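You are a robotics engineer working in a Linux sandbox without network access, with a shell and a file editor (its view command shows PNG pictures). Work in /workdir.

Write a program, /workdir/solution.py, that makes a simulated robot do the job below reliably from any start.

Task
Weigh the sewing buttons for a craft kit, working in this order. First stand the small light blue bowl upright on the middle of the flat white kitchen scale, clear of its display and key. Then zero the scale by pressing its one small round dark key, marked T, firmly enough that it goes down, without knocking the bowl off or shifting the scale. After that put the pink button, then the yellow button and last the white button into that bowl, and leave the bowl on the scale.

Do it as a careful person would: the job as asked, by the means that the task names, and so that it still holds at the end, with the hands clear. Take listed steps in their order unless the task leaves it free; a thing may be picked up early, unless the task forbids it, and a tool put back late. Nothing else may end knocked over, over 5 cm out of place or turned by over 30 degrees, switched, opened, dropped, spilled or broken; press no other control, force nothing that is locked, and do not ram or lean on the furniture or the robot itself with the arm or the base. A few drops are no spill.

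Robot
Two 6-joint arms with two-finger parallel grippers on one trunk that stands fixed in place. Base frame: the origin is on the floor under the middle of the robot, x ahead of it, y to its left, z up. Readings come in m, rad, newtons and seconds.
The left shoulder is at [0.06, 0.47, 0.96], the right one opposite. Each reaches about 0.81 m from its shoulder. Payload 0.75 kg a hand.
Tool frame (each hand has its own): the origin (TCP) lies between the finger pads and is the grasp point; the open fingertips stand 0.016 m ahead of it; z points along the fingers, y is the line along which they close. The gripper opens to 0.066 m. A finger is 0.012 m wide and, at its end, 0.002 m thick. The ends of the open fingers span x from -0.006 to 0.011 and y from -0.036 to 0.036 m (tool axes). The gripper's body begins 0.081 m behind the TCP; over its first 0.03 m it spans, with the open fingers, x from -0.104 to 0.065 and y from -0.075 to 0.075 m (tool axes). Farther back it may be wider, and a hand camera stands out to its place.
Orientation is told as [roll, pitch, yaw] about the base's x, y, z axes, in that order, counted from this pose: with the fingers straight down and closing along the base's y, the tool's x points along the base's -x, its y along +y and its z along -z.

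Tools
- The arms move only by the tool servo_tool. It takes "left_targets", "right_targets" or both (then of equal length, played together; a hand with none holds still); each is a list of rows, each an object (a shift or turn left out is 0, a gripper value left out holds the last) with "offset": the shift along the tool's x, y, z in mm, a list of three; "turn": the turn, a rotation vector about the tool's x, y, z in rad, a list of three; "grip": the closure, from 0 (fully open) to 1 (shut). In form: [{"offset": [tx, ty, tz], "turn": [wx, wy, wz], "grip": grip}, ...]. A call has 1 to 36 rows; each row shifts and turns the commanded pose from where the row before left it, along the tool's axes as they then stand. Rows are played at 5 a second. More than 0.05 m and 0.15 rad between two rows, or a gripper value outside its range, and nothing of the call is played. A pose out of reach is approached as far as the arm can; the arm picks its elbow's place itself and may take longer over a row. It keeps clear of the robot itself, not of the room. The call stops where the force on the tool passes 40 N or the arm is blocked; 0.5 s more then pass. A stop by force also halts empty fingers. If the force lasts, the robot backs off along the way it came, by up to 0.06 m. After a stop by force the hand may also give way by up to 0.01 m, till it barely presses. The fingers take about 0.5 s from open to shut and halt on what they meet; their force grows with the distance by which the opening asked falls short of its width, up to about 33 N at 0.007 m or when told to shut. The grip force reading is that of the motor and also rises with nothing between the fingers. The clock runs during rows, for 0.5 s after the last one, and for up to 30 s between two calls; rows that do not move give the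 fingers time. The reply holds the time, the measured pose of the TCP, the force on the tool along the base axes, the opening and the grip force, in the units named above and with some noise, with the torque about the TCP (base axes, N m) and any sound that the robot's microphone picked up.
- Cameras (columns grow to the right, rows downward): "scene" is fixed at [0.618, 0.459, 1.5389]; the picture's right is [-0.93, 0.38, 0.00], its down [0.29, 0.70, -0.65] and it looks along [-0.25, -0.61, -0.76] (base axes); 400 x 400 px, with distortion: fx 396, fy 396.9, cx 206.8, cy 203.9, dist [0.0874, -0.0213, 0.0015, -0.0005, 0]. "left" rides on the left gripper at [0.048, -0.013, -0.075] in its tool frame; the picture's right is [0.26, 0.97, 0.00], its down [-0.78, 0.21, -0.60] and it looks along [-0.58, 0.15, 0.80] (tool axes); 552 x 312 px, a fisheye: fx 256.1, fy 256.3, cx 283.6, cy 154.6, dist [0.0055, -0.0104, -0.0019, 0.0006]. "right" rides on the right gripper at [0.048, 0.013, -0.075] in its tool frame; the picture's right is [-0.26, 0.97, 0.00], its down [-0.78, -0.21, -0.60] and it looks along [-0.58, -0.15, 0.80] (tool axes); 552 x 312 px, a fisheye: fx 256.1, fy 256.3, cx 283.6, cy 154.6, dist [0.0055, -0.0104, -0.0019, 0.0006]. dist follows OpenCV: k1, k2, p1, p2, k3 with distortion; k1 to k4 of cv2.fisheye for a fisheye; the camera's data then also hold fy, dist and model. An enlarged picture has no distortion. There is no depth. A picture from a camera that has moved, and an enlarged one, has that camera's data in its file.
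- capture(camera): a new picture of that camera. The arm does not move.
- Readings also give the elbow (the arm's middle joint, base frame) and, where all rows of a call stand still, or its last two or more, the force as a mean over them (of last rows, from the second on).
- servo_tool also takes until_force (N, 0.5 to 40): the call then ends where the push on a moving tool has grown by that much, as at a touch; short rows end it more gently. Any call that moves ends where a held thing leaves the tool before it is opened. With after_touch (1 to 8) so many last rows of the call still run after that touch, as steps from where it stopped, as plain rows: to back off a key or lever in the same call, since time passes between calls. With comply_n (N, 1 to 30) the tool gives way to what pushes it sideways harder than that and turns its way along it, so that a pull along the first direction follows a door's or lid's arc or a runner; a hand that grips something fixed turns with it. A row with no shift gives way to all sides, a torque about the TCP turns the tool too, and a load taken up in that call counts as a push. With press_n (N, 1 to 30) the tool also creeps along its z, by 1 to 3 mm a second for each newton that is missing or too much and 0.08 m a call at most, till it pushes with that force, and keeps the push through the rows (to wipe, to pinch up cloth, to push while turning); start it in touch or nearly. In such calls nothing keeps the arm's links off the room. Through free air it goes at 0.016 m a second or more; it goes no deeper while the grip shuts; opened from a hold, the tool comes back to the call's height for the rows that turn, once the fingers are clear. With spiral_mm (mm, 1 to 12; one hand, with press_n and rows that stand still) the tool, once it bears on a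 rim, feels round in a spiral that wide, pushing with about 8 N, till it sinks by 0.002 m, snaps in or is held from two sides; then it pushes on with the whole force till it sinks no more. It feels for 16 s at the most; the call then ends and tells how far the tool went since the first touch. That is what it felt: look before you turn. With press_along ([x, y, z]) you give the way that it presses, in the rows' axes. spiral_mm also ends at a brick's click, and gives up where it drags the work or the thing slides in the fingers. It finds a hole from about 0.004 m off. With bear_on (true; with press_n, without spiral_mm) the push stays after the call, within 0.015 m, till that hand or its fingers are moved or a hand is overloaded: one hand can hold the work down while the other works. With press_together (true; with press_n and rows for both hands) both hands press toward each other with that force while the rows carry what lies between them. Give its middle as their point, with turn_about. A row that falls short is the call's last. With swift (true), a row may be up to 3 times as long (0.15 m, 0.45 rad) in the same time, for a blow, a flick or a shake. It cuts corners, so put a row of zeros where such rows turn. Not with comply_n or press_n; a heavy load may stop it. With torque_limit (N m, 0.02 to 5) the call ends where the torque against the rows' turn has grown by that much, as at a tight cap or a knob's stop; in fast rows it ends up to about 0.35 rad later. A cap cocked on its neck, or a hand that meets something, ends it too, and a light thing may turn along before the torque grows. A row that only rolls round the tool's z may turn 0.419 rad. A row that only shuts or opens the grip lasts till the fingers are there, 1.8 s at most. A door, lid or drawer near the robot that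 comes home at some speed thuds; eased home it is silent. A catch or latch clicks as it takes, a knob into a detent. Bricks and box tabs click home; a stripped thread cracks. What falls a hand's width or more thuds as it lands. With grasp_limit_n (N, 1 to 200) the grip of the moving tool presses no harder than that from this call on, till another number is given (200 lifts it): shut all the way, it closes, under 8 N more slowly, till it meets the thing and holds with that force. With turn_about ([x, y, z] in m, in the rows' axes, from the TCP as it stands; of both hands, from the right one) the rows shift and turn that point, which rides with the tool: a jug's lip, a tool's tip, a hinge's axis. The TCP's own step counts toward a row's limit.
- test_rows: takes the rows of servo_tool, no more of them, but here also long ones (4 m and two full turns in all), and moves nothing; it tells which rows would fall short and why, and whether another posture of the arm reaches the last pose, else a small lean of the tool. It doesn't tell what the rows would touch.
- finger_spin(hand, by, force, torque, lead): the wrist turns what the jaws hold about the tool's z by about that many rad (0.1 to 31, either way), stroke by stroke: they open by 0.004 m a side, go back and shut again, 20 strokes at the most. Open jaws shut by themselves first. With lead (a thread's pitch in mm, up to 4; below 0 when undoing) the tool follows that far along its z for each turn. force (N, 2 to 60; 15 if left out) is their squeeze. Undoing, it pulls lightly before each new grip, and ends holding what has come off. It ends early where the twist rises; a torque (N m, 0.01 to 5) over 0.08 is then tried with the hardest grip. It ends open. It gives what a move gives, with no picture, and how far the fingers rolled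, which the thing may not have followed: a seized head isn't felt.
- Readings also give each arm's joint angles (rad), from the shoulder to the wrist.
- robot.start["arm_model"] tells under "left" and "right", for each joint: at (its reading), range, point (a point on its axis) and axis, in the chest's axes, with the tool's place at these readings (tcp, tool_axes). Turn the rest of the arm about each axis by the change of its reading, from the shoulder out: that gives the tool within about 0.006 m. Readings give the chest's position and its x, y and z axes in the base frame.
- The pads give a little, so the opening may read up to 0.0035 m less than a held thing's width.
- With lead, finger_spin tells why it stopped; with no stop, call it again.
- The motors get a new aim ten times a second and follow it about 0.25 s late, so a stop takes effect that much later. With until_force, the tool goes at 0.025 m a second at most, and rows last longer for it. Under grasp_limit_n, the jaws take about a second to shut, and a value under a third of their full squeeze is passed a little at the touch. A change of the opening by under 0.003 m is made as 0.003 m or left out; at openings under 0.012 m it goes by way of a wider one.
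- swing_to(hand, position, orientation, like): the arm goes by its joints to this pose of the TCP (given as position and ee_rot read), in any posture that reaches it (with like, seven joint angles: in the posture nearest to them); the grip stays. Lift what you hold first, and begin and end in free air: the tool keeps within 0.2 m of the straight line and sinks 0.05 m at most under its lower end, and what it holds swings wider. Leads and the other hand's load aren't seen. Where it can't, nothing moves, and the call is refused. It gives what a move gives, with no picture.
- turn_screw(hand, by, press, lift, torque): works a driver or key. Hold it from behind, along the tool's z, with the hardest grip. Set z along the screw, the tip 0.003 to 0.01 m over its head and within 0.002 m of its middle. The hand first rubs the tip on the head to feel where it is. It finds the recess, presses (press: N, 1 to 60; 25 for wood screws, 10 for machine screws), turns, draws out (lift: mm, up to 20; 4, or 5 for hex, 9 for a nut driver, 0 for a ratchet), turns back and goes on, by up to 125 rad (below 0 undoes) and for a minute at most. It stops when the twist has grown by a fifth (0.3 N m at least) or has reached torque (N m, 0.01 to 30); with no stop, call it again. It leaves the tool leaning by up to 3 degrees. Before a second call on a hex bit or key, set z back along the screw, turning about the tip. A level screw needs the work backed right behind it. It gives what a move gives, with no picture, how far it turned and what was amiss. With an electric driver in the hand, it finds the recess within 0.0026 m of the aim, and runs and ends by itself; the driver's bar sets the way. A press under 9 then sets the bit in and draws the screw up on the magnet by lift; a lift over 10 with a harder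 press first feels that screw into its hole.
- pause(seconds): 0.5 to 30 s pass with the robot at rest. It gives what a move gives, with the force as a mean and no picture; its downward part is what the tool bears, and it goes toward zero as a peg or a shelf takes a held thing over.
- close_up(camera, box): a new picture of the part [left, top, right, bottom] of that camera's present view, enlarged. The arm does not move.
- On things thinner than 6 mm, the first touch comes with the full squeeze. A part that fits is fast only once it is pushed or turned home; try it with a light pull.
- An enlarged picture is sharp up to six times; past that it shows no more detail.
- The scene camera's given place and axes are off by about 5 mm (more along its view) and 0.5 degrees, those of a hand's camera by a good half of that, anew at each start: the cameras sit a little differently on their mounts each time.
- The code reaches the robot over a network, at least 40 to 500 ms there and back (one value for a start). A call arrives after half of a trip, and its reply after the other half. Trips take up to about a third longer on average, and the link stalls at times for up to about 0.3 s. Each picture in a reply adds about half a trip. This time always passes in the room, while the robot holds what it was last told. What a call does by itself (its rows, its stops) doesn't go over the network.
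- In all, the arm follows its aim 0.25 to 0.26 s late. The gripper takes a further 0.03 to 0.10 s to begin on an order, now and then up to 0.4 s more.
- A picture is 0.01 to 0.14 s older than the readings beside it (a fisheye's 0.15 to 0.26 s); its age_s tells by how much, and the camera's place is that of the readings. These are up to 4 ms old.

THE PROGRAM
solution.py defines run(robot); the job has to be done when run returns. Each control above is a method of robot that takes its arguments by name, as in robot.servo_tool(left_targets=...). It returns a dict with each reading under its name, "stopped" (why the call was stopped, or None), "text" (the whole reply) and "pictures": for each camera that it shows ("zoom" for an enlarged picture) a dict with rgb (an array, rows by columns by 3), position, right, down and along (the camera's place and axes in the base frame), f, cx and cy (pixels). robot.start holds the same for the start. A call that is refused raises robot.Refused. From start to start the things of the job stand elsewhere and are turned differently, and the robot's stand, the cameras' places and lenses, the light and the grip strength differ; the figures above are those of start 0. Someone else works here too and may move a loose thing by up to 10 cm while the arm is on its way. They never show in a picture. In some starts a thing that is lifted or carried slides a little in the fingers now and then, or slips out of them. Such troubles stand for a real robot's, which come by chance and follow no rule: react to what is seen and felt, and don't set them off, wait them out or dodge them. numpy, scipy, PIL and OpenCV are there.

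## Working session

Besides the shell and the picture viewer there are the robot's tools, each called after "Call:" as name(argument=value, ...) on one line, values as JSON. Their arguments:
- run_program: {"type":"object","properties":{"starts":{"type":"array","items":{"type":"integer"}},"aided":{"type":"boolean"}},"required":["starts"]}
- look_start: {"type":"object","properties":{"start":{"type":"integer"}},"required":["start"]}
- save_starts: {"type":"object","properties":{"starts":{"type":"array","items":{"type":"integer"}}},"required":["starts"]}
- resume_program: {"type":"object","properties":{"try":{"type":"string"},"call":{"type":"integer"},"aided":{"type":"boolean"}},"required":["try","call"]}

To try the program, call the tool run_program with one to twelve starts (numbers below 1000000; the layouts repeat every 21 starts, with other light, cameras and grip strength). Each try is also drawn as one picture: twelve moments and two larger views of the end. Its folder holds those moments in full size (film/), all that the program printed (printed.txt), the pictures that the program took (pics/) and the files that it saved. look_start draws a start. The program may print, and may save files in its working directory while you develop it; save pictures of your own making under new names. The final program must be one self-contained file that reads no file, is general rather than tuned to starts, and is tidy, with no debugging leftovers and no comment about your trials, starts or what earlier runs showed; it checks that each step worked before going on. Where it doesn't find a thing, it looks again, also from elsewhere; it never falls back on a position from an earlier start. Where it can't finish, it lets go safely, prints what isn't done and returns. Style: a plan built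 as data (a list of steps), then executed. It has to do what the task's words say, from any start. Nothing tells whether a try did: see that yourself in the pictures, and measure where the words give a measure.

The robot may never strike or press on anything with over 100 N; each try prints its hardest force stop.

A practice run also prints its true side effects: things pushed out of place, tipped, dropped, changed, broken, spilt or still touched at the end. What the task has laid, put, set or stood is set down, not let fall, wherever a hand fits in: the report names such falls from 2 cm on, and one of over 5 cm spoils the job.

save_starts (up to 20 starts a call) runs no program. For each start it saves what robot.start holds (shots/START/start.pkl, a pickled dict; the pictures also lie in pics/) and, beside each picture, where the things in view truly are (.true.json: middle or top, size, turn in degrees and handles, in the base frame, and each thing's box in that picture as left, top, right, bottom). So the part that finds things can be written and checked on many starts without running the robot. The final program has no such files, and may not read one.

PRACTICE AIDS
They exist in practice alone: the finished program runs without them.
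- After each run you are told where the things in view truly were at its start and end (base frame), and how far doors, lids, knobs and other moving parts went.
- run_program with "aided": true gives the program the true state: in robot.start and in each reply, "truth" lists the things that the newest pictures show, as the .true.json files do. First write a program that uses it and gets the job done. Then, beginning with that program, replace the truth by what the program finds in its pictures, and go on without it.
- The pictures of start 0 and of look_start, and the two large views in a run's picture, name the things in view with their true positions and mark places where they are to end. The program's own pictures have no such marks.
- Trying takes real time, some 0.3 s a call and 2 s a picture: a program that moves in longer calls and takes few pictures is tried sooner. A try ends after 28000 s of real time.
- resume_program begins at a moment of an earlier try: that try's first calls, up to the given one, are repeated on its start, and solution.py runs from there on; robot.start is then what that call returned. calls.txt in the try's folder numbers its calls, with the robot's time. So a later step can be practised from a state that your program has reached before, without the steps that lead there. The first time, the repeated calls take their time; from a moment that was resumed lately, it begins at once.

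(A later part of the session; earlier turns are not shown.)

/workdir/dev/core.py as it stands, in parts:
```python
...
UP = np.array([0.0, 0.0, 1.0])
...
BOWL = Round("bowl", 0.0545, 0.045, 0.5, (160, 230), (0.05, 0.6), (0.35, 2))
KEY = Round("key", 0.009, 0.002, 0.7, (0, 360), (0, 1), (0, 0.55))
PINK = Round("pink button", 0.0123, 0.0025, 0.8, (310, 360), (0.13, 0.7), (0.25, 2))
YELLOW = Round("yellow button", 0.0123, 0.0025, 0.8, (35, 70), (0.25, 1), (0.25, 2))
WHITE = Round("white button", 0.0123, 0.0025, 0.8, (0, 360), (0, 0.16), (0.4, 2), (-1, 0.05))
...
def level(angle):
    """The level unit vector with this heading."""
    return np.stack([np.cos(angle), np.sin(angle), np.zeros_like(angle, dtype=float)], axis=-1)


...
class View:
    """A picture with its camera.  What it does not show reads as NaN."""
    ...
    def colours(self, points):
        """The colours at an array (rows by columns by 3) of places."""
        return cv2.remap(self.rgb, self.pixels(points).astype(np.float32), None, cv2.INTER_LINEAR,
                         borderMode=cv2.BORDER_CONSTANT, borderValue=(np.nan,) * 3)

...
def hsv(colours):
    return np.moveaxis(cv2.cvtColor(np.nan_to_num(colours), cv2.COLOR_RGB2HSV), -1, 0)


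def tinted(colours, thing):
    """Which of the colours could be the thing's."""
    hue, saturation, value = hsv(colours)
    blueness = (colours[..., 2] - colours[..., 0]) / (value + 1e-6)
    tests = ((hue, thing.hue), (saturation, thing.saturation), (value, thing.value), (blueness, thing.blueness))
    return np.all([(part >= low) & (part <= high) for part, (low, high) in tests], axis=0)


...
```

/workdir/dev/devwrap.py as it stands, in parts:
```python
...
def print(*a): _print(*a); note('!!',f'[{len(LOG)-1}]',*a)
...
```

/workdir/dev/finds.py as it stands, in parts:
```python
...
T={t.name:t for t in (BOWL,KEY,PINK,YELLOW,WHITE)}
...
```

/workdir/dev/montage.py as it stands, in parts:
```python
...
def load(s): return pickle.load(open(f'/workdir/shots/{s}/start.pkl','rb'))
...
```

```bash
cd /workdir; cut -c1-200 runs/018_start30/notes.txt | head -220
```

```text
  [1] mv l [359.9 520.  979.9] err [-1.1 -0.2  4.4] [-1.2  0.7 -0.1] F -1.0 w 66.0
  [2] mv r [ 359.9 -520.   979.9] err [ 0.2 -1.   7.7] [-0.7  0.  -0.1] F 3.0 w 66.0
== [3] find the scale
== [4] match the left hand's camera
  [5] mv l [ 416.9   86.  1023.1] err [ 0.1 -0.6  7.2] [ 1.7 -0.1  0.1] F -12.8 w 66.0
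  [7] mv l [504.7  55.5 864.7] err [ 0.1  3.1 -1.8] [ 0.5  0.5 -0.1] F -0.8 w 34.0
  [9] mv l [359.9 520.  979.9] err [-0.4  0.   0.5] [-1.6 -0.9 -0.1] F -6.5 w 34.0
calib left [-1.9  2.  -0. ] [20.2 -1.1  2.1] [ 4.6 -0.3 -3.3]
== [11] match the right hand's camera
  [12] mv r [ 410.9  -61.5 1015.8] err [ 2.2 -0.5 -6.4] [-1.9  0.5  0. ] F -10.9 w 66.0
  [14] mv r [496.4  -5.1 854.9] err [-1.7 -4.9 -2.2] [-0.5  0.1 -0. ] F 0.1 w 34.0
  [16] mv r [496.9 -21.2 868. ] err [-0.7  0.2 -1.5] [ 0.   0.3 -0. ] F -2.5 w 34.0
  [17] mv r [ 359.9 -520.   979.9] err [-2.3  4.9 11.4] [ 1.3 -0.9  0.2] F -9.2 w 34.0
calib right [-4.1  0.7  2.8] [ 24.1 -11.    1.1] [-0.   3.   0.5]
== [19] stand the bowl on the scale
  [19] find bowl near [520.   0. 760.] 420.0 -> [ 166.6 -213.5    0.7]
  [20] mv r [ 630.  -223.7  887.7] err [-1.6 -2.5 -4.8] [-0.7  1.1  0.2] F -3.2 w 66.0
  [21] find bowl near [ 686.6 -213.5  760. ] 130.0 -> [ 5.8 -0.4  1.5]
  [22] mv r [ 636.1 -236.7  837.4] err [-0.7 -2.3 -1. ] [ 0.4  0.4 -0. ] F 1.5 w 66.0
  [23] find bowl near [ 692.4 -213.9  760. ] 130.0 -> [-2.3 -6.9 -3.2]
  [24] grip 40.0 -> 40.0 gf 0.1 F 2.5
  [25] mv r [ 645.7 -238.4  784.4] err [-0.3 -1.5 -0.5] [-0.3 -0.1 -0.2] F 3.4 w 40.0
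  [26] grip 0.0 -> 3.5 gf 23.2 F 4.8
  [27] mv r [ 592.8 -142.2  833.6] err [ 0.5 -3.6 -4.9] [-0.7  0.3  0. ] F -1.2 w 3.5
!! FAULT: letting go of the bowl at [ 593.3 -145.8  828.8]
  [28] grip 15.5 -> 15.4 gf 0.0 F 2.0
  [29] grip 0.0 -> 0.0 gf 16.2 F 1.7
!! [29] stand the bowl on the scale: the right hand is empty
  [30] grip 10.0 -> 9.9 gf 0.1 F -0.2
  [31] mv r [ 593.8 -145.1  868. ] err [0.4 2.9 1.5] [ 0.1 -0.1  0. ] F -8.6 w 9.9
  [32] mv r [ 359.9 -520.   979.9] err [ 3.1  3.9 11.2] [ 1.5 -1.6 -0. ] F 1.8 w 9.9
== [33] stand the bowl on the scale
  [33] find bowl near [520.   0. 760.] 420.0 -> [ 108.  -119.6    0.7]
  [34] mv r [ 575.1 -138.2  888.8] err [-0.7 -1.1 -7.7] [-0.8  0.9 -0.1] F -3.7 w 66.0
  [35] find bowl near [ 628.  -119.6  760. ] 130.0 -> [ 4.5 -0.7  1.2]
  [36] mv r [ 580.7 -152.   837.1] err [-2.1 -1.3 -0.6] [-0.1  0.2  0. ] F 2.0 w 66.0
  [37] find bowl near [ 632.6 -120.3  760. ] 130.0 -> [-1.6 -7.  -2.9]
  [38] grip 40.0 -> 39.8 gf 0.1 F 3.6
  [39] mv r [ 589.9 -151.9  784.7] err [-1.1 -2.8 -1.6] [-0.2 -0.   0.2] F 3.6 w 39.8
  [40] grip 0.0 -> 3.7 gf 22.3 F 4.3
  [41] mv r [516.   -2.2 833.7] err [-0.3 -0.3 -6.4] [-0.7  0.2  0. ] F -1.5 w 3.7
  [42] mv r [515.8  -2.4 819.6] err [0.4 0.2 0.4] [-0.3 -0.4  0.1] F 0.9 w 3.7
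  [56] lower True tip [521.5   0.2 802.7] F 0.9 0.8@830.9 2.0@830.5 2.6@829.6 2.2@826.6 2.9@826.1 3.7@825.3 3.0@822.2 4.2@822.1 4.2@818.9 5.8@817.1 5.4@817.1 6.4@817.0 7.2@817.1 8.1@816.9
  [57] grip 27.7 -> 27.6 gf 0.0 F 3.6
  [58] mv r [505.3 -15.3 868. ] err [ 1.8  5.2 -1.9] [ 0.2  0.  -0.1] F -2.4 w 27.6
  [59] mv r [495.5  -6.  876.3] err [-0.  -1.5  2. ] [ 0.1 -0.2  0.1] F -2.2 w 65.5
  [60] find bowl near [549.2  31.8 778. ] 130.0 -> [0.  6.7 1.8]
  [61] mv r [ 359.9 -520.   979.9] err [-0.4  3.8 11. ] [ 1.7 -0.8 -0. ] F -8.5 w 65.5
== [62] zero the scale
  [63] find bowl near [549.2  31.8 778. ] 50.0 -> [0.6 3.2 0.7]
  [64] mv r [446.5 -57.2 851.6] err [ 1.2 -5.2 -6.8] [-1.   0.4 -0.2] F 3.8 w 65.5
  [65] blue 95.3
  [65] find bowl near [549.2  38.6 778. ] 110.0 -> [ 0.7 -4.1  0.9]
  [66] mv r [447.9 -62.  868. ] err [-0.2  0.5 -2.4] [-0.4  0.4  0.2] F -8.4 w 65.5
  [67] mv r [500.8 -86.3 810. ] err [ 1.2 -1.9  2.2] [ 0.3 -0.1 -0.2] F 5.6 w 65.5
  [68] find key near [514.  -80.4 778. ] 130.0 -> [ 2.9 -2.9 -1.2]
  [69] grip 0.0 -> 0.0 gf 11.6 F 2.1
  [70] mv r [516.9 -83.4 794.8] err [ 1.6 -1.  -1.2] [-0.2 -0.1 -0. ] F 2.2 w 0.0
  [71] mv r [516.9 -83.4 794.8] err [ 0.5  0.1 -1.8] [ 0.1  0.1 -0.1] F -3.8 w 0.0
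  [72] mv r [516.9 -83.4 787.8] err [-1.2 -2.5 -1.1] [-0.3  0.2 -0.1] F 2.1 w 0.0
  [82] lower True tip [515.5 -84.6 779.6] F 2.1 2.2@800.6 2.8@799.6 2.5@798.0 3.1@796.2 4.0@795.9 4.8@795.7 6.7@794.8 8.7@794.7 9.6@794.7 11.3@794.7
  [83] mv r [515.5 -84.6 826.8] err [-1.6  3.1 -1.6] [0.  0.5 0.3] F -8.0 w 0.0
  [84] mv r [511.8 -83.5 868. ] err [-1.1  2.1  1.2] [0. 0. 0.] F -8.3 w 0.0
  [85] mv r [446.5 -57.2 851.6] err [2.9 2.8 3.5] [ 0.2 -0.5  0. ] F 5.7 w 65.8
  [86] blue 94.1
  [86] find bowl near [549.2  38.6 778. ] 110.0 -> [ 1.  -3.8  0.3]
  [86] print_width 29.1
  [87] mv r [449.4 -54.5 868. ] err [1.3 0.4 0.2] [-0.2  0.1  0.5] F -7.7 w 65.8
  [88] mv r [ 359.9 -520.   979.9] err [-2.4  2.7 10.2] [ 1.7 -0.6 -0.4] F -9.2 w 65.8
== [89] put the pink button into the bowl
  [90] find bowl near [549.2  31.8 778. ] 50.0 -> [0.6 3.2 0.7]
  [90] find pink button near [520.   0. 760.] 420.0 -> None
  [90] find pink button near [520.   0. 778.] 420.0 -> None
  [91] find pink button near [520.   0. 760.] 420.0 -> [ 14.2 189.9   0. ]
  [92] mv l [495.4 198.9 868. ] err [-0.   1.8  3. ] [0.8 0.6 0.1] F -1.9 w 66.0
  [93] find pink button near [534.2 189.9 760. ] 130.0 -> [-1.9 -0.1  1.8]
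  [94] mv l [518.7 193.  794. ] err [-1.3 -3.4  1.9] [-0.3 -0.   0.3] F 5.4 w 38.0
  [95] find pink button near [532.3 189.9 760. ] 130.0 -> [-0.8 -0.5  2.7]
  [96] blue 99.6
  [96] find bowl near [549.2  38.6 778. ] 110.0 -> [ 0.6 -3.5  0.7]
  [97] mv l [531.5 189.4 776.7] err [-4.4 -0.7 -1.2] [ 0.2  0.3 -0.1] F 2.2 w 38.0
  [98] mv l [531.5 189.4 776.7] err [ 0.4 -0.4 -0.5] [ 0.2  0.3 -0.1] F 2.4 w 38.0
  [99] mv l [531.5 189.4 770.7] err [ 2.4 -1.3  1.5] [-0.2 -0.3  0.1] F 5.2 w 38.0
  [105] lower True tip [534.4 189.3 762.4] F 5.2 5.1@783.6 5.1@780.6 5.3@779.1 5.7@778.2 7.3@776.5 10.8@776.4
  [106] find pink button near [534.4 189.3 762.4] 20.0 -> [-2.7  0.1 -0.2]
  [107] grip 0.0 -> 23.7 gf 12.6 F 11.8
  [108] mv l [498.5 119.7 844.7] err [3.4 1.4 1.6] [ 0.3 -0.2 -0.1] F -2.9 w 23.7
!! FAULT: letting go of the button at [502.  121.1 846.3]
  [109] grip 35.7 -> 35.7 gf 0.1 F -2.7
  [110] grip 0.0 -> 0.0 gf 0.1 F -3.9
!! [110] put the pink button into the bowl: the left hand is empty
  [111] grip 10.0 -> 9.9 gf 0.3 F -2.5
  [112] mv l [500.9 120.3 868. ] err [-0.9  1.9 -0.3] [ 0.4 -0.1  0. ] F -9.2 w 9.9
  [113] mv l [359.9 520.  979.9] err [-3.5 -1.9 -2.2] [-1.1 -0.7 -0.1] F -9.6 w 9.9
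== [114] put the pink button into the bowl
  [115] find bowl near [549.2  31.8 778. ] 50.0 -> [0.6 3.2 0.8]
  [116] mv l [504.5  61.9 887.2] err [ 2.   1.2 -0.9] [ 1.1  0.4 -0. ] F -4.0 w 65.8
  [117] find bowl near [549.2  38.6 778. ] 130.0 -> [ 0.6 -2.5  0.6]
  [117] find pink button near [549.8  36.1 790. ] 35.0 -> None
  [117] find pink button near [520.   0. 760.] 420.0 -> None
  [117] find pink button near [520.   0. 778.] 420.0 -> None
  [118] mv l [359.9 520.  979.9] err [ 2.6 -2.1 -3.1] [-1.3 -0.5  0. ] F -9.5 w 65.8
  [119] find pink button near [520.   0. 760.] 420.0 -> None
  [119] find pink button near [520.   0. 778.] 420.0 -> None
  [120] find pink button near [520.   0. 760.] 420.0 -> None
  [120] find pink button near [520.   0. 778.] 420.0 -> None
  [121] find pink button near [520.   0. 760.] 420.0 -> None
  [121] find pink button near [520.   0. 778.] 420.0 -> None
  [122] find pink button near [520.   0. 760.] 420.0 -> None
  [122] find pink button near [520.   0. 778.] 420.0 -> None
  [123] find pink button near [520.   0. 760.] 420.0 -> None
  [123] find pink button near [520.   0. 778.] 420.0 -> None
  [124] find pink button near [520.   0. 760.] 420.0 -> None
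  [124] find pink button near [520.   0. 778.] 420.0 -> None
  [125] mv l [459.9 101.2 870. ] err [-0.3  3.8  4.3] [1.  0.4 0.1] F -2.2 w 65.8
  [126] find pink button near [520.   0. 760.] 420.0 -> [26.  83.8  3.2]
  [126] find pink button near [520.   0. 778.] 420.0 -> [15.8 87.   0.8]
  [127] mv l [498.7 101.5 873.3] err [-1.2 -0.7  1.3] [ 0.   0.5 -0.2] F -3.4 w 65.8
  [128] find pink button near [535.8  87.  778. ] 130.0 -> [ 1.  -0.3  0.6]
  [129] mv l [529.3 103.2 808.6] err [1.4 0.9 1.4] [ 0.1 -0.4  0.2] F 5.6 w 37.7
  [130] find pink button near [536.8  86.7 778. ] 130.0 -> None
  [130] find pink button near [536.8  86.7 760. ] 130.0 -> None
!! [130] put the pink button into the bowl: the pink button is not where it was
  [131] mv l [530.7 104.1 868. ] err [-0.7 -1.  -4.6] [ 0.6  0.4 -0. ] F -8.6 w 37.7
  [132] mv l [359.9 520.  979.9] err [-1.7 -1.2  0.9] [-1.5 -1.3  0.1] F -6.1 w 37.7
== [133] put the pink button into the bowl
  [134] find bowl near [549.2  31.8 778. ] 50.0 -> [0.6 3.2 0.8]
  [135] mv l [505.2  59.6 887.2] err [3.3 3.1 0.3] [1.2 0.9 0.1] F -4.0 w 65.8
  [136] find bowl near [549.8  36.1 778. ] 130.0 -> [ 0.4 -0.3  0.7]
  [136] find pink button near [550.2  35.8 790. ] 35.0 -> None
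  [136] find pink button near [520.   0. 760.] 420.0 -> None
  [136] find pink button near [520.   0. 778.] 420.0 -> None
  [137] mv l [359.9 520.  979.9] err [ 0.1 -2.1  0.8] [-1.3 -1.1 -0.3] F -3.9 w 65.8
  [138] find pink button near [520.   0. 760.] 420.0 -> None
  [138] find pink button near [520.   0. 778.] 420.0 -> None
  [139] find pink button near [520.   0. 760.] 420.0 -> None
  [139] find pink button near [520.   0. 778.] 420.0 -> None
  [140] find pink button near [520.   0. 760.] 420.0 -> None
  [140] find pink button near [520.   0. 778.] 420.0 -> None
  [141] find pink button near [520.   0. 760.] 420.0 -> None
  [141] find pink button near [520.   0. 778.] 420.0 -> None
  [142] find pink button near [520.   0. 760.] 420.0 -> None
  [142] find pink button near [520.   0. 778.] 420.0 -> None
  [143] find pink button near [520.   0. 760.] 420.0 -> None
  [143] find pink button near [520.   0. 778.] 420.0 -> None
  [144] mv l [459.9 101.2 870. ] err [-4.4  2.2 -1.9] [ 1.1  0.7 -0.1] F -2.0 w 65.8
  [145] find pink button near [520.   0. 760.] 420.0 -> [25.9 84.   4. ]
  [145] find pink button near [520.   0. 778.] 420.0 -> [15.6 87.   1. ]
  [146] mv l [498.5 101.5 873.5] err [-0.  -1.5 -1.3] [0.1 0.3 0. ] F -3.1 w 65.8
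  [147] find pink button near [535.6  87.  778. ] 130.0 -> [ 1.1 -0.4  0.7]
  [148] mv l [529.1 103.1 808.7] err [0.  0.6 2.6] [-0.2  0.2  0. ] F 4.9 w 37.7
  [149] find pink button near [536.7  86.6 778. ] 130.0 -> None
  [149] find pink button near [536.7  86.6 760. ] 130.0 -> None
!! [149] put the pink button into the bowl: the pink button is not where it was
  [150] mv l [529.2 103.7 868. ] err [ 0.1  0.7 -2.1] [ 0.4  0.6 -0.4] F -9.0 w 37.7
  [151] mv l [359.9 520.  979.9] err [ 4.5 -3.2  2.4] [-1.3 -1.6  0.2] F 0.4 w 37.7
== [152] put the pink button into the bowl
  [153] find bowl near [549.2  31.8 778. ] 50.0 -> [0.6 3.2 0.8]
  [154] mv l [505.6  59.2 887.2] err [-2.1  2.8 -2.4] [1.2 0.5 0.1] F -4.2 w 65.8
  [155] find bowl near [550.2  35.8 778. ] 130.0 -> [-0.3  0.4  1. ]
  [155] find pink button near [549.8  36.2 790. ] 35.0 -> None
  [155] find pink button near [520.   0. 760.] 420.0 -> None
  [155] find pink button near [520.   0. 778.] 420.0 -> None
  [156] mv l [359.9 520.  979.9] err [-1.3 -2.9  2.4] [-1.1 -0.6  0.1] F -5.2 w 65.8
  [157] find pink button near [520.   0. 760.] 420.0 -> None
  [157] find pink button near [520.   0. 778.] 420.0 -> None
  [158] find pink button near [520.   0. 760.] 420.0 -> None
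  [158] find pink button near [520.   0. 778.] 420.0 -> None
  [159] find pink button near [520.   0. 760.] 420.0 -> None
  [159] find pink button near [520.   0. 778.] 420.0 -> None
  [160] find pink button near [520.   0. 760.] 420.0 -> None
  [160] find pink button near [520.   0. 778.] 420.0 -> None
  [161] find pink button near [520.   0. 760.] 420.0 -> None
  [161] find pink button near [520.   0. 778.] 420.0 -> None
  [162] find pink button near [520.   0. 760.] 420.0 -> None
  [162] find pink button near [520.   0. 778.] 420.0 -> None
  [163] mv l [459.9 101.2 870. ] err [-1.   3.1 -1. ] [1.1 0.6 0. ] F -2.2 w 65.8
  [164] find pink button near [520.   0. 760.] 420.0 -> [26.1 83.6  3.7]
  [164] find pink button near [520.   0. 778.] 420.0 -> [15.8 86.8  1.1]
  [165] mv l [498.7 101.3 873.6] err [-2.2  0.3  0.8] [ 0.   0.7 -0.2] F -3.2 w 65.8
  [166] find pink button near [535.8  86.8 778. ] 130.0 -> [ 1.2 -0.   0.4]
  [167] mv l [529.5 103.3 808.4] err [ 1.6 -0.9 -0.1] [-0.2 -0.1  0. ] F 5.5 w 37.7
  [168] find pink button near [537.   86.8 778. ] 130.0 -> None
  [168] find pink button near [537.   86.8 760. ] 130.0 -> None
!! [168] put the pink button into the bowl: the pink button is not where it was
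  [169] mv l [531.1 102.3 868. ] err [-1.  -0.9 -0.9] [ 0.2  0.4 -0.2] F -9.1 w 37.7
  [170] mv l [359.9 520.  979.9] err [ 3.7 -2.2  3.4] [-1.  -1.4  0.3] F -1.0 w 37.7
== [171] put the pink button into the bowl
  [172] find bowl near [549.2  31.8 778. ] 50.0 -> [0.6 3.2 0.8]
  [173] mv l [505.3  59.7 887.2] err [-0.5  0.7 -2.8] [ 1.3  0.6 -0. ] F -4.1 w 65.8
  [174] find bowl near [549.8  36.2 778. ] 130.0 -> [0.5 0.3 0.8]
  [174] find pink button near [550.4  36.5 790. ] 35.0 -> None
  [174] find pink button near [520.   0. 760.] 420.0 -> None
  [174] find pink button near [520.   0. 778.] 420.0 -> None
  [175] mv l [359.9 520.  979.9] err [1.5 0.2 0.5] [-1.4 -0.8 -0.1] F -5.8 w 65.8
  [176] find pink button near [520.   0. 760.] 420.0 -> None
  [176] find pink button near [520.   0. 778.] 420.0 -> None
  [177] find pink button near [520.   0. 760.] 420.0 -> None
  [177] find pink button near [520.   0. 778.] 420.0 -> None
  [178] find pink button near [520.   0. 760.] 420.0 -> None
  [178] find pink button near [520.   0. 778.] 420.0 -> None
  [179] find pink button near [520.   0. 760.] 420.0 -> None
  [179] find pink button near [520.   0. 778.] 420.0 -> None
  [180] find pink button near [520.   0. 760.] 420.0 -> None
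  [180] find pink button near [520.   0. 778.] 420.0 -> None
  [181] find pink button near [520.   0. 760.] 420.0 -> None
  [181] find pink button near [520.   0. 778.] 420.0 -> None
  [182] mv l [459.9 101.2 870. ] err [-2.9  0.7  0.1] [1.1 0.9 0. ] F -2.4 w 65.8
  [183] find pink button near [520.   0. 760.] 420.0 -> [26.5 83.7  3.3]
  [183] find pink button near [520.   0. 778.] 420.0 -> [15.9 86.8  1.1]
  [184] mv l [498.8 101.3 873.6] err [ 0.1  1.5 -0.8] [0.1 0.5 0.1] F -3.1 w 65.8
  [185] find pink button near [535.9  86.8 778. ] 130.0 -> [ 1.1 -0.4  0.5]
  [186] mv l [529.5 103.  808.6] err [-1.1  0.8  2.1] [-0.3 -0.4  0.1] F 5.5 w 38.0
  [187] find pink button near [537.   86.5 778. ] 130.0 -> None
  [187] find pink button near [537.   86.5 760. ] 130.0 -> None
!! [187] put the pink button into the bowl: the pink button is not where it was
  [188] mv l [528.3 103.7 868. ] err [-1.1 -0.8 -4. ] [ 0.5  0.3 -0.2] F -9.4 w 38.0
  [189] mv l [359.9 520.  979.9] err [ 3.2 -2.3  1.2] [-1.5 -0.8  0.1] F -8.6 w 38.0
== [190] put the pink button into the bowl
  [191] find bowl near [549.2  31.8 778. ] 50.0 -> [0.6 3.2 0.8]
```

```bash
cd /workdir; tail -40 runs/018_start30/notes.txt | cut -c1-200; ls runs/018_start30/pics | grep left.png | tail -12; cat dev/mont.py
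```

```text
  [226] mv l [530.3 100.6 868. ] err [-1.3  0.6 -2.9] [ 0.6  0.2 -0.1] F -8.6 w 38.0
  [227] mv l [359.9 520.  979.9] err [ 1.9 -3.1  1.8] [-1.4 -1.5  0.2] F -4.7 w 38.0
== [228] put the pink button into the bowl
  [229] find bowl near [549.2  31.8 778. ] 50.0 -> [0.6 3.2 0.8]
  [230] mv l [505.   59.6 887.2] err [ 1.   1.4 -0.8] [ 1.1  0.9 -0.1] F -4.3 w 66.0
  [231] find bowl near [549.6  36.1 778. ] 130.0 -> [1.5 0.1 0.4]
  [231] find pink button near [551.1  36.2 790. ] 35.0 -> None
  [231] find pink button near [520.   0. 760.] 420.0 -> None
  [231] find pink button near [520.   0. 778.] 420.0 -> None
  [232] mv l [359.9 520.  979.9] err [-0.8 -3.4 -1.4] [-1.3 -0.3  0. ] F -8.1 w 66.0
  [233] find pink button near [520.   0. 760.] 420.0 -> None
  [233] find pink button near [520.   0. 778.] 420.0 -> None
  [234] find pink button near [520.   0. 760.] 420.0 -> None
  [234] find pink button near [520.   0. 778.] 420.0 -> None
  [235] find pink button near [520.   0. 760.] 420.0 -> None
  [235] find pink button near [520.   0. 778.] 420.0 -> None
  [236] find pink button near [520.   0. 760.] 420.0 -> None
  [236] find pink button near [520.   0. 778.] 420.0 -> None
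  [237] find pink button near [520.   0. 760.] 420.0 -> None
  [237] find pink button near [520.   0. 778.] 420.0 -> None
  [238] find pink button near [520.   0. 760.] 420.0 -> None
  [238] find pink button near [520.   0. 778.] 420.0 -> None
  [239] mv l [459.9 101.2 870. ] err [-1.8  3.7 -0.2] [ 1.2  0.4 -0.1] F -2.0 w 66.0
  [240] find pink button near [520.   0. 760.] 420.0 -> [26.3 83.8  3.7]
  [240] find pink button near [520.   0. 778.] 420.0 -> [15.9 87.   1.1]
  [241] mv l [498.8 101.4 873.6] err [0.3 0.6 2. ] [ 0.3  0.4 -0.1] F -3.4 w 66.0
  [242] find pink button near [535.9  87.  778. ] 130.0 -> [ 1.1 -0.1  0.5]
  [243] mv l [529.4 103.4 808.5] err [ 3.2 -3.   3.1] [-0.3 -0.3  0.1] F 5.9 w 38.4
  [244] find pink button near [537.   86.9 778. ] 130.0 -> [2.4 0.2 2.3]
  [245] blue 99.7
  [245] find bowl near [551.1  36.2 778. ] 110.0 -> [-1.7  4.1 -1.1]
  [246] mv l [539.4  87.1 794.3] err [-0.1  2.1 -0.5] [0.3 0.2 0.2] F 1.5 w 38.4
  [247] mv l [539.4  87.1 794.3] err [ 0.3 -0.2  0. ] [ 0.   0.1 -0. ] F 2.0 w 38.4
  [248] mv l [539.4  87.1 788.3] err [-1.2  0.6 -3.7] [-0.1  0.  -0.3] F 2.5 w 38.4
  [252] lower True tip [539.   87.3 782.1] F 2.5 3.4@798.7 5.3@797.0 5.7@796.6 9.4@796.4
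  [253] find pink button near [539.   87.3 782.1] 20.0 -> None
!! [253] put the pink button into the bowl: the pink button is not between the fingers
  [254] mv l [539.   87.3 868. ] err [ 0.9 -1.7 -1.1] [ 0.1  0.1 -0.2] F -8.7 w 38.4
  [255] mv l [359.9 520.  979.9] err [-0.5 -1.8  2.3] [-1.4 -1.3  0.1] F 1.9 w 38.4
!! [255] not done: put the pink button into the bowl; put the yellow button into the bowl; put the white button into the bowl; leave the bowl on the scale
238_left.png
240_left.png
242_left.png
249_left.png
259_left.png
261_left.png
263_left.png
269_left.png
279_left.png
281_left.png
283_left.png
292_left.png
import sys,cv2,numpy as np
def mont(ims,cols,out,scale=1.0,labels=None):
    if scale!=1: ims=[cv2.resize(i,None,fx=scale,fy=scale,interpolation=cv2.INTER_AREA if scale<1 else cv2.INTER_CUBIC) for i in ims]
    H=max(i.shape[0] for i in ims); W=max(i.shape[1] for i in ims)
    rows=(len(ims)+cols-1)//cols
    M=np.zeros((rows*H,cols*W,3),np.uint8)
    for k,i in enumerate(ims):
        y,x=k//cols*H,k%cols*W
        M[y:y+i.shape[0],x:x+i.shape[1]]=i
        if labels: cv2.putText(M,str(labels[k]),(x+4,y+16),0,0.5,(0,0,255),1,cv2.LINE_AA)
    cv2.imwrite(out,M)
if __name__=='__main__':
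    cols=int(sys.argv[1]); sc=float(sys.argv[2]); fs=sys.argv[3:]
    mont([cv2.imread(f) for f in fs],cols,'/workdir/dev/m.png',sc,[f.split('/')[-1][:-4] for f in fs])
```

```bash
cd /workdir; p=runs/018_start30/pics; python3 dev/mont.py 2 1 $p/261_left.png $p/263_left.png $p/281_left.png $p/283_left.png $p/292_left.png $p/279_left.png
```

```text
(no output)
```

View /workdir/dev/m.png

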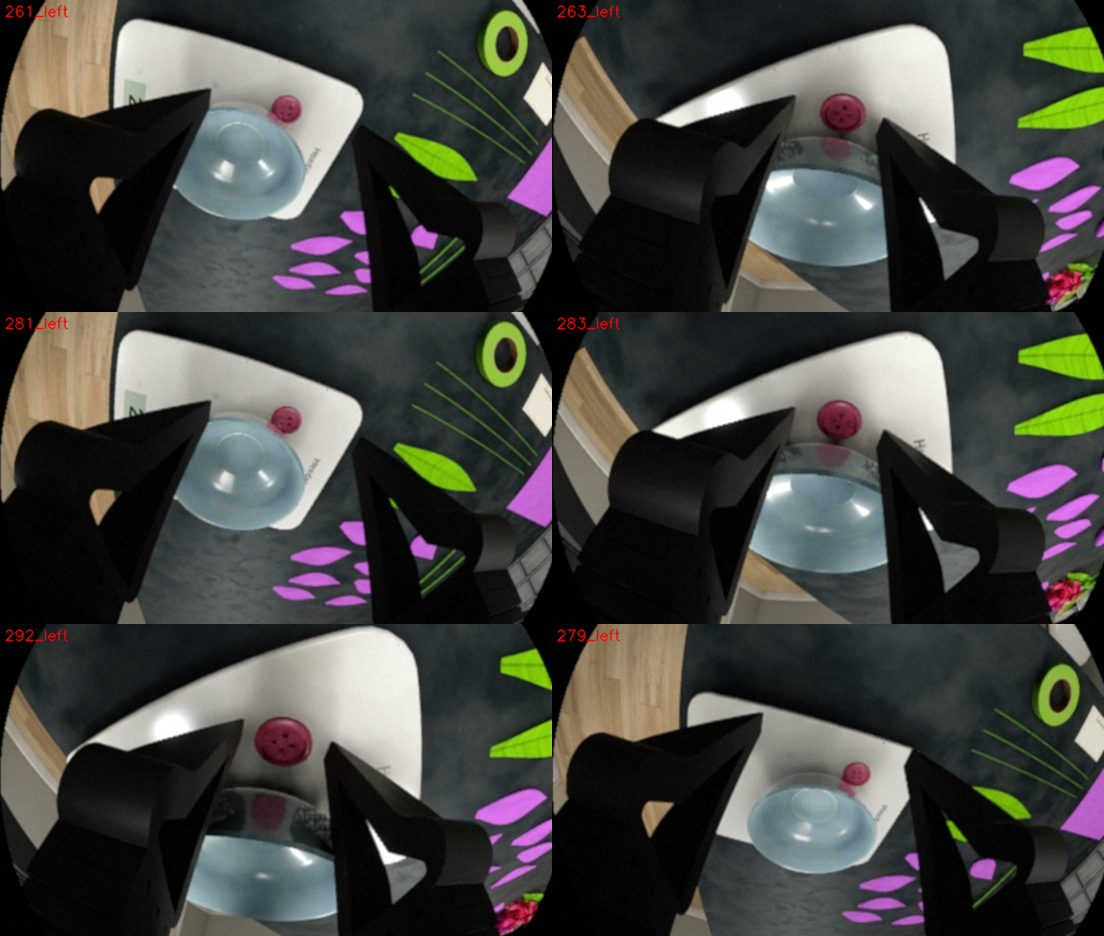

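```bash
cd /workdir; cat dev/finds.py | head -60; python3 - <<'E'
import cv2,numpy as np
for f,(x,y) in (('261',(287,108)),('263',(291,112)),('283',(287,107)),('292',(283,117)),('279',(304,150))):
    im=cv2.imread(f'runs/018_start30/pics/{f}_left.png')[...,::-1].astype(np.float32)/255
    p=im[y-8:y+9,x-8:x+9]
    h=cv2.cvtColor(p,cv2.COLOR_RGB2HSV).reshape(-1,3)
    print(f,np.percentile(h,[10,50,90],axis=0).T.round(2).tolist())
E
```

```text
import pickle,sys,numpy as np,cv2
sys.path.insert(0,'/workdir/dev')
from core import *
from mont import mont
# usage: finds.py run call call ...  draws the find results on their pictures
LOG,KEEP=pickle.load(open(sys.argv[1]+'/log.pkl','rb'))
T={t.name:t for t in (BOWL,KEY,PINK,YELLOW,WHITE)}
ims=[];lab=[]
for c in map(int,sys.argv[2:]):
    j=c
    while not LOG[j][2].get('pictures'): j-=1
    pic=list(LOG[j][2]['pictures'].values())[0]; im=pic['rgb'][...,::-1].copy()
    for k in KEEP:
        if k[0]=='find' and k[1]==c:
            _,_,o,ax,name,near,reach,r=k; v=View(pic); v.origin,v.axes=o,ax; t=T[name]
            for p,col in ((near,(255,0,0)),(r,(0,0,255))):
                if p is not None:
                    for q in v.pixels(p+t.height*UP+t.radius*level(np.linspace(0,6.28,20))): cv2.circle(im,tuple(np.round(q).astype(int).tolist()),1,col,-1)
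    ims.append(im); lab.append(str(c))
mont(ims,3 if len(ims)>4 else 2,'/workdir/dev/m.png',0.75,lab)
261 [[343.19, 344.1, 345.22], [0.52, 0.57, 0.62], [0.45, 0.51, 0.62]]
263 [[342.35, 344.26, 346.55], [0.65, 0.69, 0.75], [0.29, 0.37, 0.43]]
283 [[343.08, 344.76, 347.14], [0.64, 0.68, 0.73], [0.3, 0.36, 0.44]]
292 [[342.61, 344.48, 346.55], [0.65, 0.69, 0.74], [0.27, 0.36, 0.41]]
279 [[342.65, 343.64, 345.0], [0.52, 0.57, 0.61], [0.44, 0.51, 0.6]]
```

```bash
cd /workdir; python3 - <<'E'
import json,glob,collections
c=collections.Counter()
for f in glob.glob('shots/*/pics/*scene*.true.json')+glob.glob('shots/*/*scene*.true.json'):
    d=json.load(open(f))
    items=d if isinstance(d,list) else d.get('things',d)
    for t in items:
        c[t['name'] if isinstance(t,dict) else t]+=1
print(c)
E
ls dev; ls -d runs/*/log.pkl | wc -l
```

```text
Counter({'button': 120, 'florist wire': 86, 'crepe leaf': 52, 'small bowl': 40, 'kitchen scale pan': 40, 'kitchen scale tare button': 40, 'kitchen scale': 40, 'light green florist tape': 39, 'crepe petal': 19, 'gift note': 14})
bare.py
base.py
build.sh
colors.py
core.py
devwrap.py
disp.py
faults.py
finds.py
fitcam.py
force.py
geo.py
held.py
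inb.py
inb2.py
kin.py
lag.py
lag2.py
lag3.py
lag4.py
lag5.py
lagdata.pkl
m.png
m1.png
m_a.png
m_b.png
mont.py
montage.py
moved.py
rows.py
shape.py
sum.py
t_round.py
t_scene.py
t_white.py
tab.py
tips.py
tr.py
wow.pkl
wow.py
wow2.py
wow3.py
wow4.py
57
```

```bash
cd /workdir; cat dev/t_round.py; cat dev/colors.py | head -40; cat > dev/margins.py <<'E'
import pickle,sys,glob,numpy as np,cv2,collections
sys.path.insert(0,'/workdir/dev')
from core import *
T={t.name:t for t in (BOWL,KEY,PINK,YELLOW,WHITE)}
rows=collections.defaultdict(list)
for f in sorted(glob.glob('runs/01[1-9]*/log.pkl')):
    LOG,KEEP=pickle.load(open(f,'rb'))
    sc=[k for k in KEEP if k[0]=='scale']
    if not sc: continue
    gains={}
    for k in KEEP:
        if k[0] in('inbowl','check'):
            j=k[1]
            while not LOG[j][2].get('pictures'): j-=1
            gains[list(LOG[j][2]['pictures'])[0]]=k[4]
    gains['scene']=gains.get('zoom',1.0)
    for k in KEEP:
        if k[0]!='find' or k[-1] is None: continue
        _,c,o,ax,name,near,reach,r=k; j=c
        while not LOG[j][2].get('pictures'): j-=1
        cam,pic=list(LOG[j][2]['pictures'].items())[0]
        if cam in ('scene','zoom') and np.linalg.norm(o-pic['position'])>1e-6: continue
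        if cam in('left','right') and o[2]>1.3: continue
        v=View(pic,gains.get(cam,1.0)); v.origin,v.axes=o,ax; t=T[name]
        face=v.colours(r+t.height*UP+t.radius*np.linspace(0.3,0.8,4)[:,None,None]*level(np.linspace(0,6.28,72)))
        h,s,val=hsv(face); b=(face[...,2]-face[...,0])/(val+1e-6)
        kind='scene' if cam in('scene','zoom') else ('in' if reach==0.035 else 'near' if reach==0.02 else 'hand')
        rows[name,kind].append((np.median(h),np.median(s),np.median(val),np.nanmedian(b),tinted(face,t).mean()))
np.set_printoptions(suppress=True,precision=2,linewidth=200)
for k in sorted(rows):
    a=np.array(rows[k]); print(k,len(a),'min',np.nanmin(a,0),'max',np.nanmax(a,0))
E
python3 dev/margins.py
```

```text
import pickle,sys,glob,numpy as np,cv2
sys.path.insert(0,'/workdir/dev')
from core import *
from mont import mont
np.set_printoptions(suppress=True,precision=2,linewidth=200)
T={t.name:t for t in (BOWL,KEY,PINK,YELLOW,WHITE)}
rows={}
for d in sorted(glob.glob('runs/009*')+glob.glob('runs/010*')):
    LOG,KEEP=pickle.load(open(d+'/log.pkl','rb'))
    for k in KEEP:
        if k[0]!='find' or k[7] is None or k[1]>320: continue
        _,c,o,ax,name,near,reach,r=k; j=c
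        while not LOG[j][2].get('pictures'): j-=1
        cam,pic=list(LOG[j][2]['pictures'].items())[0]
        v=View(pic); v.origin,v.axes=o,ax; t=T[name]
        n=level(np.linspace(0,2*np.pi,72,endpoint=False)); mid=r+t.height*UP
        grain=max(np.linalg.norm(mid-o)/v.focal[0],0.03*t.radius)
        e=v.edges(mid+t.radius*n,n,2.5*grain)
        if len(e)<10: continue
        f=least_squares(lambda p:apart(e[:,:2],p[:2])-p[2],[*mid[:2],t.radius],loss='cauchy',f_scale=grain/2)
        false='start6' in d and c>190 and 'white' in name
        rows.setdefault((name,'hand' if cam in('left','right') else cam,false),[]).append((np.mean(np.abs(f.fun)<grain),np.mean(np.abs(f.fun)<grain/2),f.x[2]/t.radius))
for k,v in sorted(rows.items()):
    v=np.array(v); print(k,len(v),'min',v.min(0),'med',np.median(v,0),'max',v.max(0))
ims=[];lab=[]
for d in sorted(glob.glob('runs/010*')):
    LOG,KEEP=pickle.load(open(d+'/log.pkl','rb'))
    for k in KEEP:
        if k[0]!='inbowl': continue
        _,c,o,ax,g,b,name=k
        v=View(list(LOG[c][2]['pictures'].values())[0],g); v.origin,v.axes=o,ax
        _,col=v.from_above(b+0.013*UP,0.04,0.0005)
        im=(np.clip(np.nan_to_num(col),0,1)*255).astype(np.uint8)[...,::-1].copy()
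        res=[find_round(v,t._replace(roundness=0.6),b+0.012*UP,0.035) for t in (PINK,YELLOW,WHITE)]
        ims.append(im); lab.append(''.join(n if r is not None else '-' for n,r in zip('PYW',res)))
print(lab)
import json,pickle,numpy as np,cv2,sys
sys.path.insert(0,'dev')
from mont import mont
from collections import defaultdict
C=defaultdict(list); crops=[]
for s in range(40):
    d=pickle.load(open(f'shots/{s}/start.pkl','rb'))
    for c in ('scene','left','right'):
        im=d['pictures'][c]['rgb']; hsv=cv2.cvtColor(im,cv2.COLOR_RGB2HSV)
        k=0
        for t in json.load(open(f'shots/{s}/pics/000_{c}.true.json'))['things']:
            if 'box' not in t: continue
            l,tp,r,b=t['box']; x,y=(l+r)//2,(tp+b)//2
            if not(0<x<im.shape[1] and 0<y<im.shape[0]): continue
            w=max(1,min(r-l,b-tp)//4)
            m=np.median(im[max(0,y-w):y+w+1,max(0,x-w):x+w+1].reshape(-1,3),0).astype(np.uint8)
            h=cv2.cvtColor(m[None,None],cv2.COLOR_RGB2HSV_FULL)[0,0].astype(float); h[0]*=360/256
            n=t['name']
            if n=='button': n+=' white' if h[1]<50 else ' yellow' if 20<h[0]<90 else ' pink'
            if h[2]>80: C[n,c=='scene'].append(h)
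for k in sorted(C):
    a=np.array(C[k]); print(k,len(a),'H',np.percentile(a[:,0],[0,10,50,90,100]).round(),'S',np.percentile(a[:,1],[0,10,50,90,100]).round(),'V',np.percentile(a[:,2],[0,10,50,90,100]).round())
ims=[pickle.load(open(f'shots/{s}/start.pkl','rb'))['pictures']['scene']['rgb'][...,::-1].copy() for s in range(18,38)]
mont(ims,5,'dev/m.png',0.75,list(range(18,38)))
('bowl', 'hand') 467 min [0.   0.   0.   0.11 0.39] max [201.37   0.28   0.99   0.27   1.  ]
('bowl', 'scene') 433 min [177.88   0.04   0.5    0.03   0.35] max [205.59   0.25   0.99   0.25   1.  ]
('key', 'hand') 44 min [22.39  0.01  0.23 -0.14  0.73] max [308.2    0.14   0.44   0.11   0.88]
('pink button', 'hand') 119 min [336.26   0.41   0.36  -0.49   0.62] max [344.34   0.68   1.    -0.25   1.  ]
('pink button', 'in') 35 min [335.45   0.38   0.62  -0.33   0.84] max [344.66   0.5    0.96  -0.22   1.  ]
('pink button', 'near') 47 min [339.07   0.48   0.42  -0.44   0.82] max [345.18   0.62   0.85  -0.32   0.98]
('pink button', 'scene') 39 min [ 0.    0.    0.   -0.36  0.  ] max [344.92   0.48   1.01  -0.05   1.  ]
('white button', 'hand') 223 min [ 0.    0.    0.   -0.16  0.31] max [258.94   0.15   1.02   0.05   1.  ]
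('white button', 'in') 29 min [40.27  0.01  0.62 -0.08  0.52] max [199.07   0.08   1.     0.05   1.  ]
('white button', 'near') 52 min [35.7   0.03  0.37 -0.11  0.14] max [48.11  0.11  0.9  -0.03  0.99]
('white button', 'scene') 104 min [ 0.    0.    0.   -0.16  0.  ] max [199.73   0.17   1.05   0.17   1.  ]
('yellow button', 'hand') 119 min [46.57  0.54  0.03 -0.84  0.41] max [51.71  0.84  0.98 -0.54  1.  ]
('yellow button', 'in') 33 min [46.99  0.57  0.63 -0.75  1.  ] max [49.99  0.75  0.95 -0.57  1.  ]
('yellow button', 'near') 39 min [44.35  0.7   0.32 -0.87  0.82] max [47.8   0.87  0.89 -0.7   1.  ]
('yellow button', 'scene') 52 min [ 0.    0.    0.   -0.77  0.  ] max [59.76  0.77  1.02 -0.49  1.  ]/workdir/dev/margins.py:28: RuntimeWarning: All-NaN slice encountered
  rows[name,kind].append((np.median(h),np.median(s),np.median(val),np.nanmedian(b),tinted(face,t).mean()))
```

```bash
cd /workdir; cat >> dev/margins.py <<'E'
for k in (('white button','near'),('white button','in'),('pink button','near'),('yellow button','near')):
    a=np.array(rows[k]); print(k); print(a[np.argsort(a[:,4])][:8]); print(' by value'); print(a[np.argsort(a[:,2])][:6])
a=np.array(rows['white button','hand']); print(a[np.argsort(a[:,4])][:16])
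a=np.array(rows['bowl','hand']); print(a[np.argsort(a[:,4])][:10])
E
python3 dev/margins.py 2>/dev/null | tail -n +16
```

```text
('white button', 'near')
[[47.21  0.08  0.37 -0.08  0.14]
 [46.69  0.08  0.39 -0.08  0.37]
 [46.49  0.08  0.4  -0.08  0.51]
 [45.75  0.08  0.4  -0.08  0.54]
 [44.03  0.1   0.41 -0.1   0.58]
 [43.8   0.07  0.45 -0.07  0.75]
 [47.07  0.08  0.42 -0.08  0.77]
 [44.15  0.07  0.46 -0.07  0.81]]
 by value
[[47.21  0.08  0.37 -0.08  0.14]
 [46.69  0.08  0.39 -0.08  0.37]
 [46.49  0.08  0.4  -0.08  0.51]
 [45.75  0.08  0.4  -0.08  0.54]
 [44.03  0.1   0.41 -0.1   0.58]
 [47.07  0.08  0.42 -0.08  0.77]]
('white button', 'in')
[[195.17   0.05   0.97   0.05   0.52]
 [199.07   0.02   1.     0.02   0.92]
 [ 43.29   0.03   0.98  -0.03   0.96]
 [ 46.91   0.04   0.62  -0.04   0.99]
 [ 87.16   0.01   0.95  -0.     0.99]
 [ 58.97   0.03   0.74  -0.03   1.  ]
 [ 49.     0.02   0.78  -0.02   1.  ]
 [183.96   0.01   0.76   0.     1.  ]]
 by value
[[46.91  0.04  0.62 -0.04  0.99]
 [48.47  0.04  0.69 -0.04  1.  ]
 [47.51  0.03  0.72 -0.03  1.  ]
 [44.01  0.03  0.73 -0.03  1.  ]
 [46.48  0.04  0.74 -0.04  1.  ]
 [48.28  0.02  0.74 -0.02  1.  ]]
('pink button', 'near')
[[343.32   0.62   0.42  -0.43   0.82]
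 [342.6    0.62   0.47  -0.44   0.83]
 [341.24   0.54   0.62  -0.37   0.87]
 [339.07   0.55   0.55  -0.36   0.88]
 [341.03   0.51   0.7   -0.34   0.9 ]
 [340.96   0.53   0.61  -0.36   0.9 ]
 [340.51   0.52   0.68  -0.35   0.91]
 [341.21   0.57   0.55  -0.39   0.91]]
 by value
[[343.32   0.62   0.42  -0.43   0.82]
 [342.6    0.62   0.47  -0.44   0.83]
 [341.21   0.57   0.55  -0.39   0.91]
 [339.07   0.55   0.55  -0.36   0.88]
 [340.66   0.52   0.6   -0.35   0.95]
 [341.03   0.52   0.6   -0.35   0.94]]
('yellow button', 'near')
[[44.35  0.87  0.32 -0.87  0.82]
 [45.49  0.87  0.39 -0.87  0.89]
 [45.2   0.87  0.4  -0.87  0.94]
 [47.4   0.8   0.58 -0.8   0.96]
 [46.58  0.76  0.65 -0.76  0.98]
 [46.88  0.74  0.69 -0.74  0.98]
 [47.36  0.73  0.7  -0.73  0.98]
 [46.71  0.8   0.61 -0.8   0.98]]
 by value
[[44.35  0.87  0.32 -0.87  0.82]
 [45.49  0.87  0.39 -0.87  0.89]
 [45.2   0.87  0.4  -0.87  0.94]
 [45.11  0.85  0.49 -0.85  0.99]
 [47.4   0.8   0.58 -0.8   0.96]
 [46.71  0.8   0.61 -0.8   0.98]]
[[ 29.88   0.15   0.64  -0.16   0.31]
 [171.88   0.06   0.42   0.05   0.34]
 [ 28.54   0.13   0.77  -0.14   0.45]
 [  0.     0.     0.    -0.05   0.47]
 [170.19   0.05   0.41   0.04   0.47]
 [171.59   0.05   0.48   0.04   0.48]
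 [182.89   0.05   0.91   0.05   0.5 ]
 [188.61   0.04   0.58   0.03   0.52]
 [173.98   0.05   0.48   0.04   0.56]
 [139.29   0.02   0.41   0.01   0.6 ]
 [158.19   0.04   0.59   0.02   0.6 ]
 [163.12   0.05   0.45   0.03   0.61]
 [191.53   0.04   0.65   0.04   0.61]
 [142.62   0.04   0.53   0.01   0.66]
 [106.94   0.04   0.52  -0.     0.71]
 [169.93   0.04   0.52   0.03   0.72]]
[[196.38   0.22   0.1    0.11   0.39]
 [  0.     0.     0.     0.2    0.4 ]
 [196.43   0.24   0.37   0.21   0.41]
 [195.96   0.25   0.41   0.21   0.45]
 [192.4    0.2    0.44   0.2    0.48]
 [198.21   0.26   0.45   0.19   0.48]
 [193.39   0.25   0.48   0.18   0.49]
 [193.79   0.26   0.45   0.19   0.49]
 [197.39   0.26   0.48   0.19   0.51]
 [199.88   0.24   0.41   0.22   0.52]]
```

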